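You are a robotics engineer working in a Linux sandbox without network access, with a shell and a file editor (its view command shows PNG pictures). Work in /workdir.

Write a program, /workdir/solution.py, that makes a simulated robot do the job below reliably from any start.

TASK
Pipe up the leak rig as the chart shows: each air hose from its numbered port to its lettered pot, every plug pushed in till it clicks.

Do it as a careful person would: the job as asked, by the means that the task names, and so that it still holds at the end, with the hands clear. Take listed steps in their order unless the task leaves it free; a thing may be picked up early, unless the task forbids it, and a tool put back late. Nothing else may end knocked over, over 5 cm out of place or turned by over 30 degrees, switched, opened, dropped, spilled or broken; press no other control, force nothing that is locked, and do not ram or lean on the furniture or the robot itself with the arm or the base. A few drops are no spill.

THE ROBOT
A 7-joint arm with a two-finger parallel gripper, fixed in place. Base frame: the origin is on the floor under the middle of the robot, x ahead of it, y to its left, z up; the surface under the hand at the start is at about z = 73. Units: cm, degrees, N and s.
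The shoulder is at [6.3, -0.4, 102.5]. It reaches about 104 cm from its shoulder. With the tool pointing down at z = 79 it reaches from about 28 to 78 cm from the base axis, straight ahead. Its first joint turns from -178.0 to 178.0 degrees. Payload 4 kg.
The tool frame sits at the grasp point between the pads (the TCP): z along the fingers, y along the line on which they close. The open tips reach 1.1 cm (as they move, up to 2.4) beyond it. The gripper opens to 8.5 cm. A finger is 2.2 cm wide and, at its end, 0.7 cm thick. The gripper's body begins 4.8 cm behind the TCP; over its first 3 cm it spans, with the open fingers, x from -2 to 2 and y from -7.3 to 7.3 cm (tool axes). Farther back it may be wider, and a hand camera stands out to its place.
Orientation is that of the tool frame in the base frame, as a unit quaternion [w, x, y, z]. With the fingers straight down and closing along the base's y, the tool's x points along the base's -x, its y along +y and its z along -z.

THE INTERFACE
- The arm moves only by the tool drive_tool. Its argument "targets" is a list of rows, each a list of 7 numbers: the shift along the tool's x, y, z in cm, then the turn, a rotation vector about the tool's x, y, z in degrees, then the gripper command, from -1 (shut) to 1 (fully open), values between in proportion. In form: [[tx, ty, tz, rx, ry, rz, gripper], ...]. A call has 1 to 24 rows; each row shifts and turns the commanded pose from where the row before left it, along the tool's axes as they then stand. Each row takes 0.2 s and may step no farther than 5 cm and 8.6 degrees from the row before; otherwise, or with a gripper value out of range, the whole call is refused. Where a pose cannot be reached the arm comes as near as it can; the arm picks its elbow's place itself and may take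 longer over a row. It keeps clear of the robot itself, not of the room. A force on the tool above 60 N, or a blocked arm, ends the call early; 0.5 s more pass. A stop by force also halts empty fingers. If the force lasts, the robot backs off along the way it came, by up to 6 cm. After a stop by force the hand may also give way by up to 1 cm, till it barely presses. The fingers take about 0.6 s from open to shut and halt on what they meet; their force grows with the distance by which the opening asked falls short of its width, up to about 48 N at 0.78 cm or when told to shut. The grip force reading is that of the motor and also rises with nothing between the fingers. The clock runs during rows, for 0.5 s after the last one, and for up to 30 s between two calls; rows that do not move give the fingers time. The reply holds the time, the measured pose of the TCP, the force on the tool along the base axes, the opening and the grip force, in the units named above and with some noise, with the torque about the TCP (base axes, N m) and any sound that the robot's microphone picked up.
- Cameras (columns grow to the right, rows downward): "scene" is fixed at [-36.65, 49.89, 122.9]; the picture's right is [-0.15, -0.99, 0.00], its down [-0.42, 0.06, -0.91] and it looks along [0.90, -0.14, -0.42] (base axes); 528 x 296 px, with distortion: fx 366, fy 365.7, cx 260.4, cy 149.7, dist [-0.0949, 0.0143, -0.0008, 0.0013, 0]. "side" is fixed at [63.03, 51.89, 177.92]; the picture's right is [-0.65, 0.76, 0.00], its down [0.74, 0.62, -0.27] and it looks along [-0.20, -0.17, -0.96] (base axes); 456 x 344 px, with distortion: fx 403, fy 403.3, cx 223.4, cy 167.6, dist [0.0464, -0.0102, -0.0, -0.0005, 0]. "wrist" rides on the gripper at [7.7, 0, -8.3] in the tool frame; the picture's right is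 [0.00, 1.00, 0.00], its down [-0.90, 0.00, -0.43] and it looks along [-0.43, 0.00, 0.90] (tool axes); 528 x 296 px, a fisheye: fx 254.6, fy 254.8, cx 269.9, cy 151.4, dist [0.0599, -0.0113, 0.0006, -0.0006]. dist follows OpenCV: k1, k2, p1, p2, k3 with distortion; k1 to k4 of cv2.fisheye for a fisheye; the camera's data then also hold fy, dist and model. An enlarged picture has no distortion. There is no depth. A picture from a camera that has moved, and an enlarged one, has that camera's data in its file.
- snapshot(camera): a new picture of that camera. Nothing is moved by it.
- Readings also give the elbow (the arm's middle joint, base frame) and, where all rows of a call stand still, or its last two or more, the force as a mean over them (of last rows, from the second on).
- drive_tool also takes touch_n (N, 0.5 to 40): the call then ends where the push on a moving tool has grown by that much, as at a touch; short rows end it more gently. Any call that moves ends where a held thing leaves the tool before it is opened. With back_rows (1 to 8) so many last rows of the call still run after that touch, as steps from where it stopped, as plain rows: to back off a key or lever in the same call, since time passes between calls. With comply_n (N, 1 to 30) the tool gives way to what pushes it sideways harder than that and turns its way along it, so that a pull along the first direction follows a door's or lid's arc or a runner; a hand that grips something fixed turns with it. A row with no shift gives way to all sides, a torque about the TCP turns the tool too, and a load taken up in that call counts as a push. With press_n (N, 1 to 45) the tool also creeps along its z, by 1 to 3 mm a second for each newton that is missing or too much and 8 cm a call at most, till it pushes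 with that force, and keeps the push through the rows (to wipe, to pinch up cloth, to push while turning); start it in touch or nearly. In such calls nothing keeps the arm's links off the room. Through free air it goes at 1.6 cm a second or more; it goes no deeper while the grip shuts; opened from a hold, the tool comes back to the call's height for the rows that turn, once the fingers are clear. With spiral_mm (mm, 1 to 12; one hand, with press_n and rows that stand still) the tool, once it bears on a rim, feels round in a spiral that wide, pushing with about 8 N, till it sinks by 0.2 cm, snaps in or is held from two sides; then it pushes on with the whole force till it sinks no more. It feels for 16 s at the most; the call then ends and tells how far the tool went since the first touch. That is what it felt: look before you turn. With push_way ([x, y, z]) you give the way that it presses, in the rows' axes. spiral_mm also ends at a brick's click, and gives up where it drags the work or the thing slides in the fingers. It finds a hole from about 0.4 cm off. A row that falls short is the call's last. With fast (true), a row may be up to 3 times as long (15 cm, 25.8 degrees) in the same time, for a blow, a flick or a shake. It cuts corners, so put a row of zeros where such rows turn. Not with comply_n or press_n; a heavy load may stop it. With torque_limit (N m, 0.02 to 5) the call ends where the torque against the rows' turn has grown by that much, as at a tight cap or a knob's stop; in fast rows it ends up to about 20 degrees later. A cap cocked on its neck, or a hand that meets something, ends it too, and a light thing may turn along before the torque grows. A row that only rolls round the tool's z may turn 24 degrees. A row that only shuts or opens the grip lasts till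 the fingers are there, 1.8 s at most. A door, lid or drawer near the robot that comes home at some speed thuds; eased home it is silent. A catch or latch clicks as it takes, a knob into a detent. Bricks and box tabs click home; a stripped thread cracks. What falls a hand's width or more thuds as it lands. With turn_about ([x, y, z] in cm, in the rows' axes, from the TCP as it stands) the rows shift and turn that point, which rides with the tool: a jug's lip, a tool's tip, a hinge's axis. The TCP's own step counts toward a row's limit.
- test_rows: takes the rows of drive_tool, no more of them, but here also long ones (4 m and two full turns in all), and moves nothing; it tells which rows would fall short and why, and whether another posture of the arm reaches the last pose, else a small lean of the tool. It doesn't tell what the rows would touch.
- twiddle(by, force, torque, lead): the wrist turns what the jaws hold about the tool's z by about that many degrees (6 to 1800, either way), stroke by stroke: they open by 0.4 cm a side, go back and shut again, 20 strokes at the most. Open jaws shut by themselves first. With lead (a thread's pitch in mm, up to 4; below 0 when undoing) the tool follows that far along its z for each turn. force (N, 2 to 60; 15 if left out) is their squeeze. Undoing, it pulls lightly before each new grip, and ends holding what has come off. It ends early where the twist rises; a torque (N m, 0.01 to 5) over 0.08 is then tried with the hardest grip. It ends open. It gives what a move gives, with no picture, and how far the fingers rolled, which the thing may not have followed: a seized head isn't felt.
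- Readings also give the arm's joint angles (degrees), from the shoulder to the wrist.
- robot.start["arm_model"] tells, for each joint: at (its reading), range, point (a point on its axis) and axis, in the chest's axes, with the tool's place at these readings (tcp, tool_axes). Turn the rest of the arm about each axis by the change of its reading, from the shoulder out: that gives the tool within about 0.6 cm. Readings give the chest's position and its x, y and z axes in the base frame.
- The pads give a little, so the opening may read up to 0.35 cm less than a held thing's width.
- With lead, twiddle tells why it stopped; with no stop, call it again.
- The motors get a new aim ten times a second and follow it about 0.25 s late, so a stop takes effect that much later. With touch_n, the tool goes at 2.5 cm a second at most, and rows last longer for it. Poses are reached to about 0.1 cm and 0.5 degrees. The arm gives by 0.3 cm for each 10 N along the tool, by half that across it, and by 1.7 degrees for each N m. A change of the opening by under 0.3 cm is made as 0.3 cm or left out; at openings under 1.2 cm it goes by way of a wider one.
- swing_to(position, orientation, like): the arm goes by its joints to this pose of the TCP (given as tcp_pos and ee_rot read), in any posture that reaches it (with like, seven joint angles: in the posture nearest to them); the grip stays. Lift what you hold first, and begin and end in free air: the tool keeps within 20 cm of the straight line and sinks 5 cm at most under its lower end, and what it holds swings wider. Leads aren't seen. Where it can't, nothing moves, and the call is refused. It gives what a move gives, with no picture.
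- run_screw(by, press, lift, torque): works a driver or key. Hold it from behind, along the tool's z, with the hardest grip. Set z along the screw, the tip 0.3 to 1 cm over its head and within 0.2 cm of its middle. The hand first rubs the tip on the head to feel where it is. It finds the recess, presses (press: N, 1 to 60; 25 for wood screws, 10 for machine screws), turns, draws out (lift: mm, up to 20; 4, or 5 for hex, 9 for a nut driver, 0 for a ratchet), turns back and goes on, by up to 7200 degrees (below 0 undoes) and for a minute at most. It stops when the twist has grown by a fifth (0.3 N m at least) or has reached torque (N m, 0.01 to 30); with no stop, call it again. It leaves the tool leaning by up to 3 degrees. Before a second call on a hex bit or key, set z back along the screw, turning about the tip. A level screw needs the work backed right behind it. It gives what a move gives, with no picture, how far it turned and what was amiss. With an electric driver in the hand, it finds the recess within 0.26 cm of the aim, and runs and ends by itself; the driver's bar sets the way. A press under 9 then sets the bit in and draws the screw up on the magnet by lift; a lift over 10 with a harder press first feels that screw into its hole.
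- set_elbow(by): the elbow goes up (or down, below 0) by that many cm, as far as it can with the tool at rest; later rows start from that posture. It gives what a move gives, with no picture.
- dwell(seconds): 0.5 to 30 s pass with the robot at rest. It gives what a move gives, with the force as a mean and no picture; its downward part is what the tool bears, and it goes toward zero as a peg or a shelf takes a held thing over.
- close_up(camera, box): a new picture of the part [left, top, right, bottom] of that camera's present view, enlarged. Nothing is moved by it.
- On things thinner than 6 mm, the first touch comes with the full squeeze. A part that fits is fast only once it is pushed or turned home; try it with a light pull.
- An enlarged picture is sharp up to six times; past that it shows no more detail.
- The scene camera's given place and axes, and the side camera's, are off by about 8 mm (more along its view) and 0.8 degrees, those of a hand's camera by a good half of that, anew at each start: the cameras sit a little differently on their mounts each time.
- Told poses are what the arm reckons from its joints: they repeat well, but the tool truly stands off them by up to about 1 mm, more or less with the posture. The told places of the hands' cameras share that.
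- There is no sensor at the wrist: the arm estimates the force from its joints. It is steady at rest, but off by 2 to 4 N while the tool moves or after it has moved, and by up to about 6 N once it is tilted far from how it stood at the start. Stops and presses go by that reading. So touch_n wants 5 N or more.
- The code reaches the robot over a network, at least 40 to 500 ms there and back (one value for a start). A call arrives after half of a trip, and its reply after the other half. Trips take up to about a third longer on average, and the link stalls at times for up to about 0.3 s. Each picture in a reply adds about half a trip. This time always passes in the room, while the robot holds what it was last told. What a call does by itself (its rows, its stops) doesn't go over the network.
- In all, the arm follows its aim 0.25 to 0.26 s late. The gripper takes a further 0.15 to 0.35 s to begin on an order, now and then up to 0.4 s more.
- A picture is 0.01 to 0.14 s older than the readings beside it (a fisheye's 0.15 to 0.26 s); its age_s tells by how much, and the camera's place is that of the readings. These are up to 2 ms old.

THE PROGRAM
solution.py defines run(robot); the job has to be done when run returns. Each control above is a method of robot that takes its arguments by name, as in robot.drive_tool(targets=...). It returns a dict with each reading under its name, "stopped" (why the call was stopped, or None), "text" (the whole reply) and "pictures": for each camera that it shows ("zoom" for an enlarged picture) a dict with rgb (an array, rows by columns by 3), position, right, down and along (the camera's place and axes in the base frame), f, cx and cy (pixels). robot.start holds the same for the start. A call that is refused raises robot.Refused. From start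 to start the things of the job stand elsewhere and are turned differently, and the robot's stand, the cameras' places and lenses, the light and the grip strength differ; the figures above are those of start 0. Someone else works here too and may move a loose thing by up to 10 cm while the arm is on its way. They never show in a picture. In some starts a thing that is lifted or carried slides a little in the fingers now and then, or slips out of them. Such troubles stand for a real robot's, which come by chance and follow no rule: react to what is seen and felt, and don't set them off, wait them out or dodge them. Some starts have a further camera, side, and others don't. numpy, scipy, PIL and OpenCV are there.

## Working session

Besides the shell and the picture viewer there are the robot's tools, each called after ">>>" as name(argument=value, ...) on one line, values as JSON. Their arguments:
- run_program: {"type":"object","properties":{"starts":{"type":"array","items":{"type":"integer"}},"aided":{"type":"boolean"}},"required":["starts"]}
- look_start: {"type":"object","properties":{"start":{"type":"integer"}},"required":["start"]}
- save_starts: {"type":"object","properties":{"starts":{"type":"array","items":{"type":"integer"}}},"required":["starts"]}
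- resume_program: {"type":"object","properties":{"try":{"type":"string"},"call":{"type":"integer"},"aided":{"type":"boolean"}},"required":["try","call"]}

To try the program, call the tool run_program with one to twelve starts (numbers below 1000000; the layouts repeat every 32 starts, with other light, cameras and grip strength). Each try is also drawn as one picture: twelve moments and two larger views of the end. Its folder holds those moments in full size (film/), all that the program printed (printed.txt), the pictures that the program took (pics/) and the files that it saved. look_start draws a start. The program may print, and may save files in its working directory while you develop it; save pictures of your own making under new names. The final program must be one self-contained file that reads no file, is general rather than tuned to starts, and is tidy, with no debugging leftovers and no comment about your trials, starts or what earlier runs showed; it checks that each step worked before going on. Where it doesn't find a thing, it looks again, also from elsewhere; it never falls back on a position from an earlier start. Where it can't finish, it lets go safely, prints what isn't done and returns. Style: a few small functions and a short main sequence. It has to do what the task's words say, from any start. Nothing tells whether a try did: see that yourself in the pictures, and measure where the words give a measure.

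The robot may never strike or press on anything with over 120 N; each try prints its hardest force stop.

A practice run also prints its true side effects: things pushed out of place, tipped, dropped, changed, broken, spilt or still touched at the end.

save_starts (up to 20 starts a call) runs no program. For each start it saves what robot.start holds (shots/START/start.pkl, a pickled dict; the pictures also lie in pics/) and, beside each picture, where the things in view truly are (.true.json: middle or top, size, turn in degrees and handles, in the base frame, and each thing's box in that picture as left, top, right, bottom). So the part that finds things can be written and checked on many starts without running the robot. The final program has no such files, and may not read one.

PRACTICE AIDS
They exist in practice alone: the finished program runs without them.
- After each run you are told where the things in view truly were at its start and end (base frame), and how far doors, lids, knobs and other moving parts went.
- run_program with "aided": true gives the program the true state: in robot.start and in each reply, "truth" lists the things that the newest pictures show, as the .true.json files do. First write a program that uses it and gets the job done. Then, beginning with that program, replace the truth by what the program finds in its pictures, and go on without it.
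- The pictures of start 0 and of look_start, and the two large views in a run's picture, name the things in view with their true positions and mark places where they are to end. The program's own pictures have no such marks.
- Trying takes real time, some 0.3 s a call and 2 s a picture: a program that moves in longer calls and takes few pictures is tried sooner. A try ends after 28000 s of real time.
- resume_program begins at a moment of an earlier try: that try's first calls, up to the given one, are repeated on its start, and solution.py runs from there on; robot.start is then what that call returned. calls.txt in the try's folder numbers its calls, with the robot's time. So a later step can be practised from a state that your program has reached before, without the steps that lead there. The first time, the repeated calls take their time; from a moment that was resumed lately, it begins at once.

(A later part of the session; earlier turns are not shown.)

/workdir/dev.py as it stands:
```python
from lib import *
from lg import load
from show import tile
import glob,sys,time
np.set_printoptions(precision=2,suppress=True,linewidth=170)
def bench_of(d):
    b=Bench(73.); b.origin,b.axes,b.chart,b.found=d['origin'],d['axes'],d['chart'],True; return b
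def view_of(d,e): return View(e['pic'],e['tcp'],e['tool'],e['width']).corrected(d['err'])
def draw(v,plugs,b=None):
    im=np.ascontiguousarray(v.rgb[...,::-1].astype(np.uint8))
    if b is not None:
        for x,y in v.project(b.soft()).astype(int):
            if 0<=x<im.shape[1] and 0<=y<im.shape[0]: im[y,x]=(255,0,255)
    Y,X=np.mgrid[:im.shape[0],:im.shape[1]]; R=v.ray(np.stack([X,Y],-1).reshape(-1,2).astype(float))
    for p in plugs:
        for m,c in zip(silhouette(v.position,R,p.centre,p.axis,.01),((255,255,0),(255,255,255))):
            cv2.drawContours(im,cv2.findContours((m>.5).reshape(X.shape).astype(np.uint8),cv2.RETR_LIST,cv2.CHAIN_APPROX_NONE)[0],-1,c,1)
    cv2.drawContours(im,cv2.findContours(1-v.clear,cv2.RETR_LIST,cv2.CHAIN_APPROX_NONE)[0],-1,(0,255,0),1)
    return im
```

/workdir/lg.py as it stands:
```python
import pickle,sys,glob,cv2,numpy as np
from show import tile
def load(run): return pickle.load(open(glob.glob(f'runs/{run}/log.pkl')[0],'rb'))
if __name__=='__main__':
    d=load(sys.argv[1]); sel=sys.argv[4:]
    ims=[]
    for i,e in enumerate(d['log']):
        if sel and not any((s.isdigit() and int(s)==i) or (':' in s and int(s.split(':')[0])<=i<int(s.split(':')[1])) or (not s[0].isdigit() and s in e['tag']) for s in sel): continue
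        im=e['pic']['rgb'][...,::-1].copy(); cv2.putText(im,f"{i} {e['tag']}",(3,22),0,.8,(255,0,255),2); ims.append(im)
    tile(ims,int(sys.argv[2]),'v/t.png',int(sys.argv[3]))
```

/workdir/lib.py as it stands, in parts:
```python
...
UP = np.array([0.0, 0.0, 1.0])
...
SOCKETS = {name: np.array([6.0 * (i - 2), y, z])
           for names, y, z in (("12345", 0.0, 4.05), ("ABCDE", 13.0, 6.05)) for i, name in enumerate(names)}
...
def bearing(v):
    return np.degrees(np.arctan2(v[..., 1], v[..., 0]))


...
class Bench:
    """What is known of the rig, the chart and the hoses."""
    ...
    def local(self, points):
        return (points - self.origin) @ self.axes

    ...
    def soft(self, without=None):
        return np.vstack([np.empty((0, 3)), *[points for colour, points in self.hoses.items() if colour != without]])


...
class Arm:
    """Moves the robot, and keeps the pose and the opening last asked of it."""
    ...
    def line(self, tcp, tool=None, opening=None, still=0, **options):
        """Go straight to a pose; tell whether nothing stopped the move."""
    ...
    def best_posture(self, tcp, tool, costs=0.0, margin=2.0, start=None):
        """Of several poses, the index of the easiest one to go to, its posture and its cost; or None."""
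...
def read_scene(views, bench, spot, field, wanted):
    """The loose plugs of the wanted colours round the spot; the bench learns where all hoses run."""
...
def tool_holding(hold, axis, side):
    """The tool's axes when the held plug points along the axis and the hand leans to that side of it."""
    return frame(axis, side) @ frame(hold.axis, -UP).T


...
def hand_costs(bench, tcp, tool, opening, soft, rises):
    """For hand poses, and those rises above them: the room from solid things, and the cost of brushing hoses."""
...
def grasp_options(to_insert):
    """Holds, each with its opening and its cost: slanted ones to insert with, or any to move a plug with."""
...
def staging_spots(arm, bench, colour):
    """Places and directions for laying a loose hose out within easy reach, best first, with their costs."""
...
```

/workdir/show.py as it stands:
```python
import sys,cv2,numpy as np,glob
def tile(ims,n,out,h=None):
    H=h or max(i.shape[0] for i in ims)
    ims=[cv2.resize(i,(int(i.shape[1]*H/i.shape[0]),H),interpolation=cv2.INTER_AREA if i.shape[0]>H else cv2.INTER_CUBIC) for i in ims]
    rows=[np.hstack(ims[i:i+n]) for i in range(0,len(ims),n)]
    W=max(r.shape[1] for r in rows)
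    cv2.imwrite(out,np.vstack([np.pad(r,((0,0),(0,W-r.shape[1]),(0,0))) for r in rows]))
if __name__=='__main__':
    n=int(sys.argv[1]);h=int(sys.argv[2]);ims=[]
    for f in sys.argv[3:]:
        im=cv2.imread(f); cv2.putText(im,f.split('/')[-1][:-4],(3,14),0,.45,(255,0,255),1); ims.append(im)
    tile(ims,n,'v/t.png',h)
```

View /workdir/v/t.png

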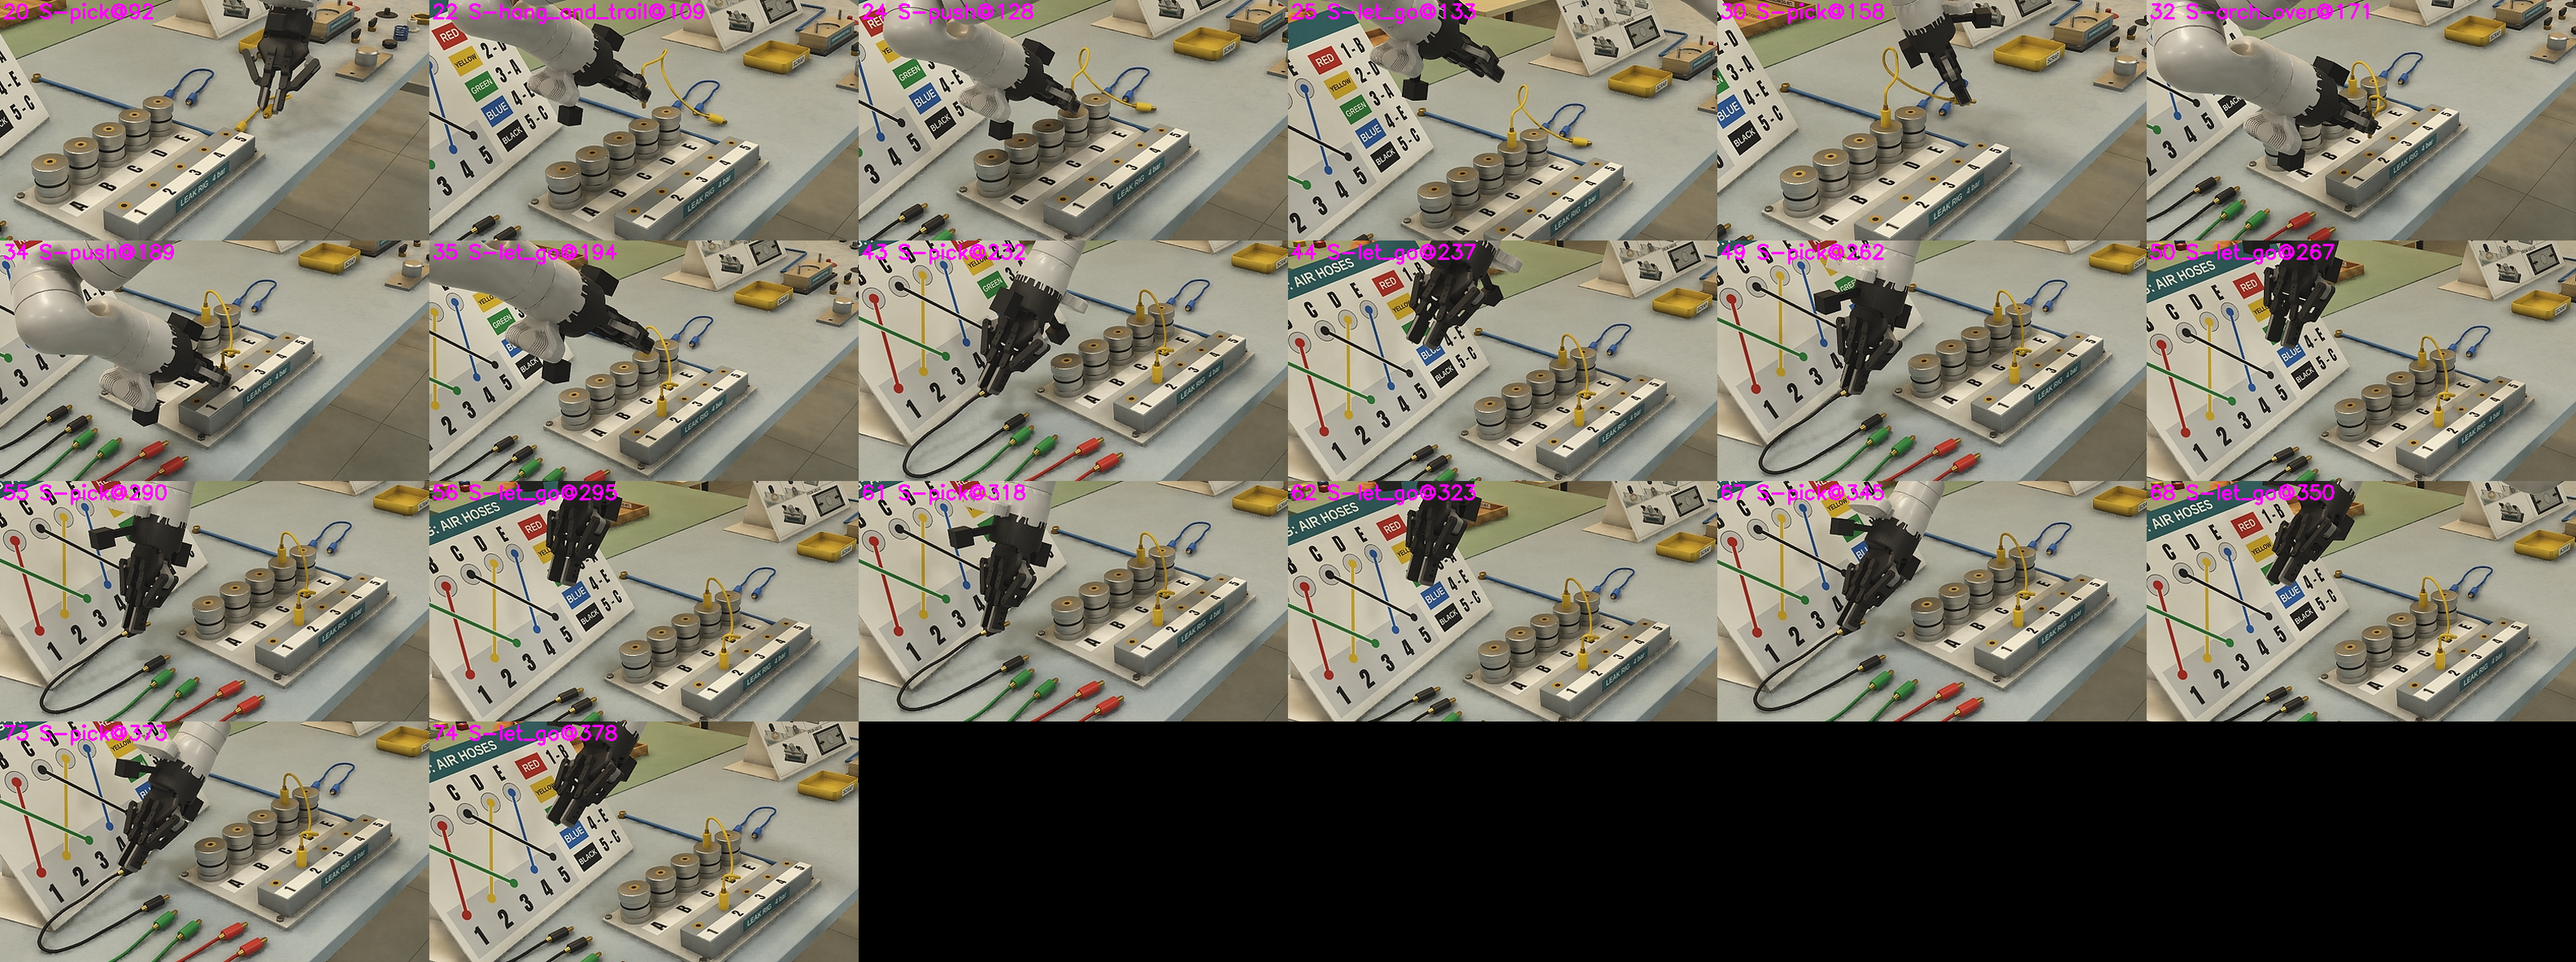

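```bash
cd /workdir && cat >> dev.py <<'E'
class Fake:
    Refused=KeyError
    def __init__(s,d): s.start=d['start']
def state_of(d,i):
    s=d['states'][i]; b=Bench(73.); vars(b).update(s['bench']); arm=Arm(Fake(d),b); arm.camera_error=s['err']; return arm,b
def scan_views(d,i):
    c=d['states'][i]['call']; L=[e for e in d['log'] if e['tag'].startswith('scan') and int(e['tag'].split('@')[1])>c][:3]
    return L,[view_of(d,e) for e in L]
E
cat > t1.py <<'E'
from dev import *
d=load('017_start0'); arm,b=state_of(d,2)
print('chart',b.local(b.chart[0]),bearing(b.chart[1][:,0])-bearing(b.axes[:,0]))
L,V=scan_views(d,2); arm.q=L[-1]['q']; arm.tcp=L[-1]['tcp']
P=read_scene(V,b,b.last_seen['black'],13,['black'])
for p in P:
  print(b.local(p.centre))
  for hold,op,cost in grasp_options(False):
    if op!=2.6: continue
    tool=tool_holding(hold,p.axis,UP)[None]; tcp=p.centre-tool@hold.centre
    room,br=hand_costs(b,tcp,tool,op,b.soft(),(0,.7,2,4))
    r=arm.best_posture(tcp,tool,0,margin=None)
    print(hold.axis,hold.centre,room,br,r and (r[1],r[2].round(1)))
sp,ax,co=staging_spots(arm,b,'black')
for a in list(zip(b.local(sp),ax@b.axes,co))[:12]: print(a)
E
python3 t1.py
```

```text
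chart [-14.3   25.81   0.  ] 16.0
[-22.57  13.36   0.68]
[0.87 0.   0.5 ] [-0.24  0.    2.37] [0.38] [9.97] None
[-0.87 -0.    0.5 ] [ 0.24 -0.    2.37] [0.38] [10.02] None
[0.87 0.   0.5 ] [-0.09  0.    2.11] [0.08] [10.26] None
[-0.87 -0.    0.5 ] [ 0.09 -0.    2.11] [0.08] [10.22] None
[0.97 0.   0.26] [0.05 0.   2.28] [0.38] [7.47] (array([  73.29,   78.48,   15.29,   21.02,   -0.86,   87.37, -113.98]), np.float64(2.3))
[-0.97 -0.    0.26] [-0.05 -0.    2.28] [0.38] [9.13] (array([70.9 , 78.62,  0.01, 20.58, 13.93, 87.71, 62.94]), np.float64(2.0))
[0.97 0.   0.26] [0.13 0.   1.99] [0.08] [7.99] (array([  73.3 ,   78.66,   15.28,   21.15,   -0.87,   87.07, -114.04]), np.float64(2.3))
[-0.97 -0.    0.26] [-0.13 -0.    1.99] [0.08] [9.76] (array([70.9 , 78.8 ,  0.01, 20.71, 13.93, 87.41, 62.87]), np.float64(2.0))
[1. 0. 0.] [0.27 0.   2.05] [0.37] [8.22] (array([  64.63,   69.51,    0.  ,   39.94,    0.48,   70.7 , -109.54]), np.float64(0.8))
[-1. -0.  0.] [-0.27 -0.    2.05] [0.37] [9.19] (array([64.63, 69.51, -0.  , 39.95,  0.48, 70.7 , 70.45]), np.float64(0.5))
[1. 0. 0.] [0.27 0.   1.75] [0.07] [8.35] (array([  64.63,   69.73,    0.  ,   40.03,    0.48,   70.4 , -109.54]), np.float64(0.8))
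[-1. -0.  0.] [-0.27 -0.    1.75] [0.07] [9.23] (array([64.63, 69.72, -0.  , 40.04,  0.48, 70.4 , 70.45]), np.float64(0.5))
[ 0.97  0.   -0.26] [ 0.48 -0.    2.14] [0.39] [12.98] (array([ 57.83,  66.  ,  -0.  ,  49.88, -16.11,  61.86, -95.23]), np.float64(0.8))
[-0.97 -0.   -0.26] [-0.48  0.    2.14] [0.39] [11.31] (array([ 57.83,  66.  ,  -0.  ,  49.89, -16.1 ,  61.85,  84.77]), np.float64(0.6))
[ 0.97  0.   -0.26] [ 0.4  -0.    1.85] [0.09] [13.24] (array([ 57.83,  66.23,  -0.  ,  49.94, -16.15,  61.58, -95.14]), np.float64(0.8))
[-0.97 -0.   -0.26] [-0.4   0.    1.85] [0.09] [11.37] (array([ 57.83,  66.23,  -0.  ,  49.94, -16.15,  61.57,  84.86]), np.float64(0.6))
[ 0.87  0.   -0.5 ] [ 0.72 -0.    2.1 ] [-0.53] [0.] (array([ 51.13,  66.58,   0.  ,  54.83, -34.38,  60.23, -78.  ]), np.float64(0.8))
[-0.87 -0.   -0.5 ] [-0.72  0.    2.1 ] [0.39] [7.75] (array([ 51.14,  66.57,   0.  ,  54.83, -34.38,  60.22, 102.  ]), np.float64(0.7))
[ 0.87  0.   -0.5 ] [ 0.57 -0.    1.84] [-0.83] [0.] (array([ 51.13,  66.84,   0.  ,  54.83, -34.46,  60.01, -77.82]), np.float64(0.8))
[-0.87 -0.   -0.5 ] [-0.57  0.    1.84] [0.09] [7.81] (array([ 51.13,  66.83,   0.  ,  54.84, -34.46,  60.  , 102.18]), np.float64(0.7))
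[ 0.71  0.   -0.71] [ 0.92 -0.    1.93] [-1.48] [0.] (array([ 45.23,  70.72,   0.01,  55.51, -50.64,  65.09, -62.8 ]), np.float64(0.8))
[-0.71 -0.   -0.71] [-0.92  0.    1.93] [-0.88] [0.] (array([ 45.23,  70.71,   0.01,  55.52, -50.64,  65.09, 117.2 ]), np.float64(0.9))
[ 0.71  0.   -0.71] [ 0.71 -0.    1.72] [-1.48] [0.] (array([ 45.23,  71.01,   0.01,  55.43, -50.72,  64.95, -62.62]), np.float64(0.8))
[-0.71 -0.   -0.71] [-0.71  0.    1.72] [-1.18] [0.] (array([ 45.23,  71.  ,   0.01,  55.44, -50.72,  64.95, 117.38]), np.float64(0.9))
[-22.57  17.75   0.69]
[0.87 0.   0.5 ] [-0.24  0.    2.37] [0.39] [6.01] None
[-0.87 -0.    0.5 ] [ 0.24 -0.    2.37] [0.39] [5.95] None
[0.87 0.   0.5 ] [-0.09  0.    2.11] [0.09] [6.19] None
[-0.87 -0.    0.5 ] [ 0.09 -0.    2.11] [0.09] [6.1] None
[0.97 0.   0.26] [0.05 0.   2.28] [0.39] [6.29] None
[-0.97 -0.    0.26] [-0.05 -0.    2.28] [0.39] [6.72] None
[0.97 0.   0.26] [0.13 0.   1.99] [0.09] [6.68] None
[-0.97 -0.    0.26] [-0.13 -0.    1.99] [0.09] [7.15] None
[1. 0. 0.] [0.27 0.   2.05] [0.38] [7.49] None
[-1. -0.  0.] [-0.27 -0.    2.05] [0.38] [6.68] None
[1. 0. 0.] [0.27 0.   1.75] [0.08] [7.93] None
[-1. -0.  0.] [-0.27 -0.    1.75] [0.08] [6.83] None
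[ 0.97  0.   -0.26] [ 0.48 -0.    2.14] [0.4] [7.45] (array([ 57.  ,  74.54,   0.  ,  29.88, -14.97,  73.09, -97.73]), np.float64(1.1))
[-0.97 -0.   -0.26] [-0.48  0.    2.14] [0.4] [7.26] (array([ 57.  ,  74.53,  -0.  ,  29.89, -14.97,  73.08,  82.27]), np.float64(0.9))
[ 0.97  0.   -0.26] [ 0.4  -0.    1.85] [0.1] [7.71] (array([ 57.  ,  74.74,   0.  ,  29.97, -14.99,  72.81, -97.65]), np.float64(1.1))
[-0.97 -0.   -0.26] [-0.4   0.    1.85] [0.1] [7.5] (array([ 57.  ,  74.73,  -0.  ,  29.98, -14.99,  72.8 ,  82.35]), np.float64(0.9))
[ 0.87  0.   -0.5 ] [ 0.72 -0.    2.1 ] [0.4] [4.9] (array([ 50.71,  74.02,   0.  ,  36.96, -31.76,  69.18, -83.91]), np.float64(0.9))
[-0.87 -0.   -0.5 ] [-0.72  0.    2.1 ] [0.4] [4.1] (array([ 50.71,  74.01,   0.  ,  36.98, -31.76,  69.17,  96.09]), np.float64(0.8))
[ 0.87  0.   -0.5 ] [ 0.57 -0.    1.84] [0.1] [4.83] (array([ 50.71,  74.26,   0.  ,  36.97, -31.82,  68.97, -83.77]), np.float64(0.9))
[-0.87 -0.   -0.5 ] [-0.57  0.    1.84] [0.1] [3.94] (array([ 50.71,  74.25,   0.  ,  36.98, -31.81,  68.96,  96.23]), np.float64(0.8))
[ 0.71  0.   -0.71] [ 0.92 -0.    1.93] [0.4] [0.89] (array([ 45.19,  77.79,   0.01,  37.86, -47.59,  72.07, -71.34]), np.float64(0.9))
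[-0.71 -0.   -0.71] [-0.92  0.    1.93] [0.28] [0.99] (array([ 45.19,  77.78,   0.01,  37.88, -47.59,  72.07, 108.66]), np.float64(0.9))
[ 0.71  0.   -0.71] [ 0.71 -0.    1.72] [0.1] [0.88] (array([ 45.18,  78.08,   0.01,  37.76, -47.64,  71.95, -71.19]), np.float64(0.9))
[-0.71 -0.   -0.71] [-0.71  0.    1.72] [0.1] [1.05] (array([ 45.18,  78.07,   0.01,  37.77, -47.64,  71.94, 108.81]), np.float64(1.0))
(array([33.  , 12.  ,  0.75]), array([0.71, 0.71, 0.  ]), np.float64(1.1472779331771397))
(array([36.  , 12.  ,  0.75]), array([0.71, 0.71, 0.  ]), np.float64(1.2166386607601378))
(array([36.  , 15.  ,  0.75]), array([0.71, 0.71, 0.  ]), np.float64(1.3191628088672607))
(array([33.  ,  9.  ,  0.75]), array([0.71, 0.71, 0.  ]), np.float64(1.5420221402653511))
(array([36.  , 12.  ,  0.75]), array([0.91, 0.42, 0.  ]), np.float64(1.5550424459079775))
(array([36.  , 15.  ,  0.75]), array([0.91, 0.42, 0.  ]), np.float64(1.6215900970162904))
(array([33.  ,  6.  ,  0.75]), array([0.91, 0.42, 0.  ]), np.float64(1.6631684708448708))
(array([30.  , 12.  ,  0.75]), array([0.71, 0.71, 0.  ]), np.float64(1.6660297569602136))
(array([36.  ,  9.  ,  0.75]), array([0.91, 0.42, 0.  ]), np.float64(1.6903709373086373))
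(array([30.  , 12.  ,  0.75]), array([0.42, 0.91, 0.  ]), np.float64(1.7260853147059154))
(array([36.  , 15.  ,  0.75]), array([0.42, 0.91, 0.  ]), np.float64(1.7337097776743549))
(array([33.  ,  9.  ,  0.75]), array([0.91, 0.42, 0.  ]), np.float64(1.7561601758853915))
```

```bash
cd /workdir && cat >> dev.py <<'E'
def cloud(b,path='v/c.png',plugs=()):
    S=11; im=np.full((S*(45+28),S*110,3),235,np.uint8); col=dict(red=(0,0,220),yellow=(0,190,220),green=(0,160,0),blue=(220,60,0),black=(0,0,0))
    top=lambda p:(int((p[0]+55)*S),int((33-p[1])*S)); side=lambda p:(int((p[0]+55)*S),int((72-p[2])*S))
    for n,s in SOCKETS.items(): cv2.circle(im,top(s),8,(120,120,120),1); cv2.circle(im,side(s),5,(120,120,120),1)
    if b.chart is not None:
        a,c=[b.local(b.chart[0]+k*21*b.chart[1][:,0]) for k in(-1,1)]; cv2.line(im,top(a),top(c),(120,120,0),2)
    for c,P in b.hoses.items():
        for p in b.local(P): cv2.circle(im,top(p),1,col[c],-1); cv2.circle(im,side(p),1,col[c],-1)
    for p in plugs: cv2.line(im,top(b.local(p.centre-2.3*p.axis)),top(b.local(p.centre+2.3*p.axis)),(255,0,255),1)
    cv2.imwrite(path,im)
E
cat > t1.py <<'E'
from dev import *
d=load('017_start0'); arm,b=state_of(d,2)
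L,V=scan_views(d,2); arm.q=L[-1]['q']; arm.tcp=L[-1]['tcp']
P=read_scene(V,b,b.last_seen['black'],13,['black'])
cloud(b,plugs=P)
E
python3 t1.py
```

```text
(no output)
```

View /workdir/v/c.png

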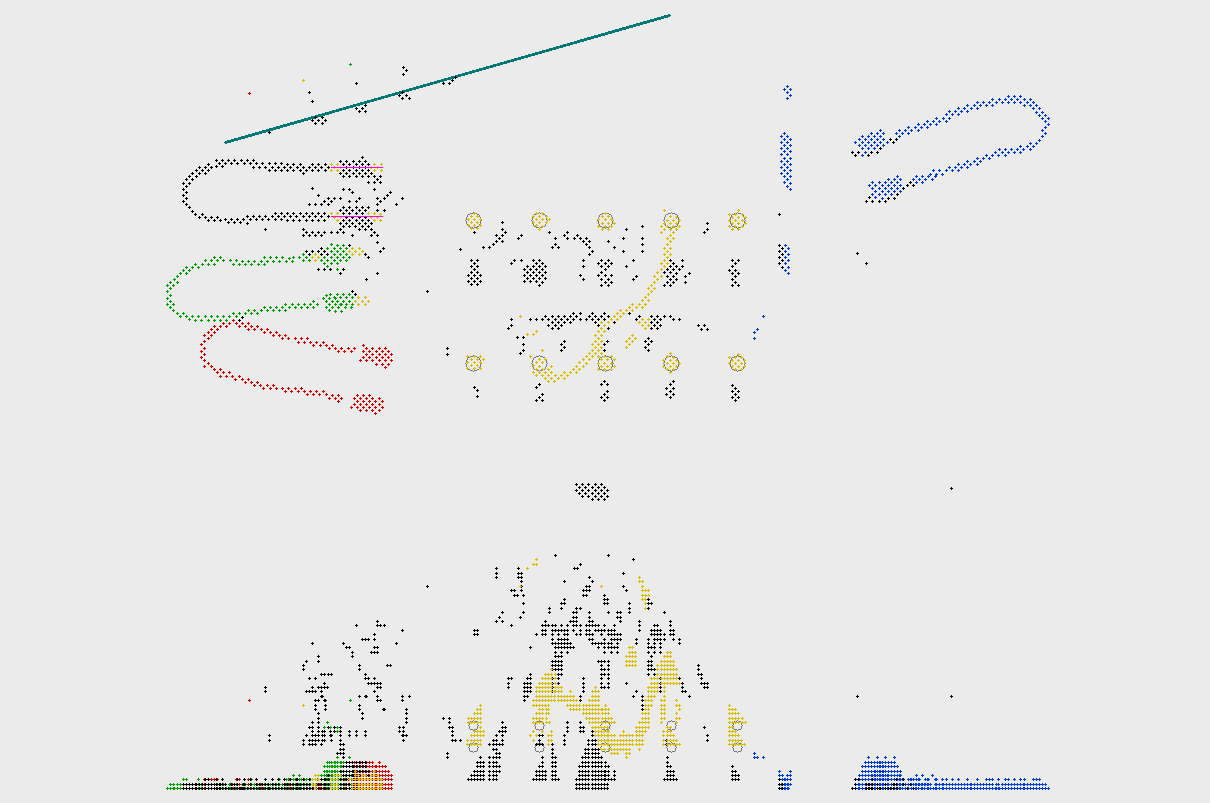

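```bash
cd /workdir && python3 lg.py 017_start0 4 420 22 24 25 26 27 28 36 37 38 && python3 - <<'E'
from dev import *
d=load('017_start0'); print(d['start']['arm_model']['range'])
E
```

```text
[[-175.0, 175.0], [-126.0, 126.0], [-175.0, 175.0], [2.0, 145.0], [-175.0, 175.0], [-117.0, 117.0], [-175.0, 175.0]]
```

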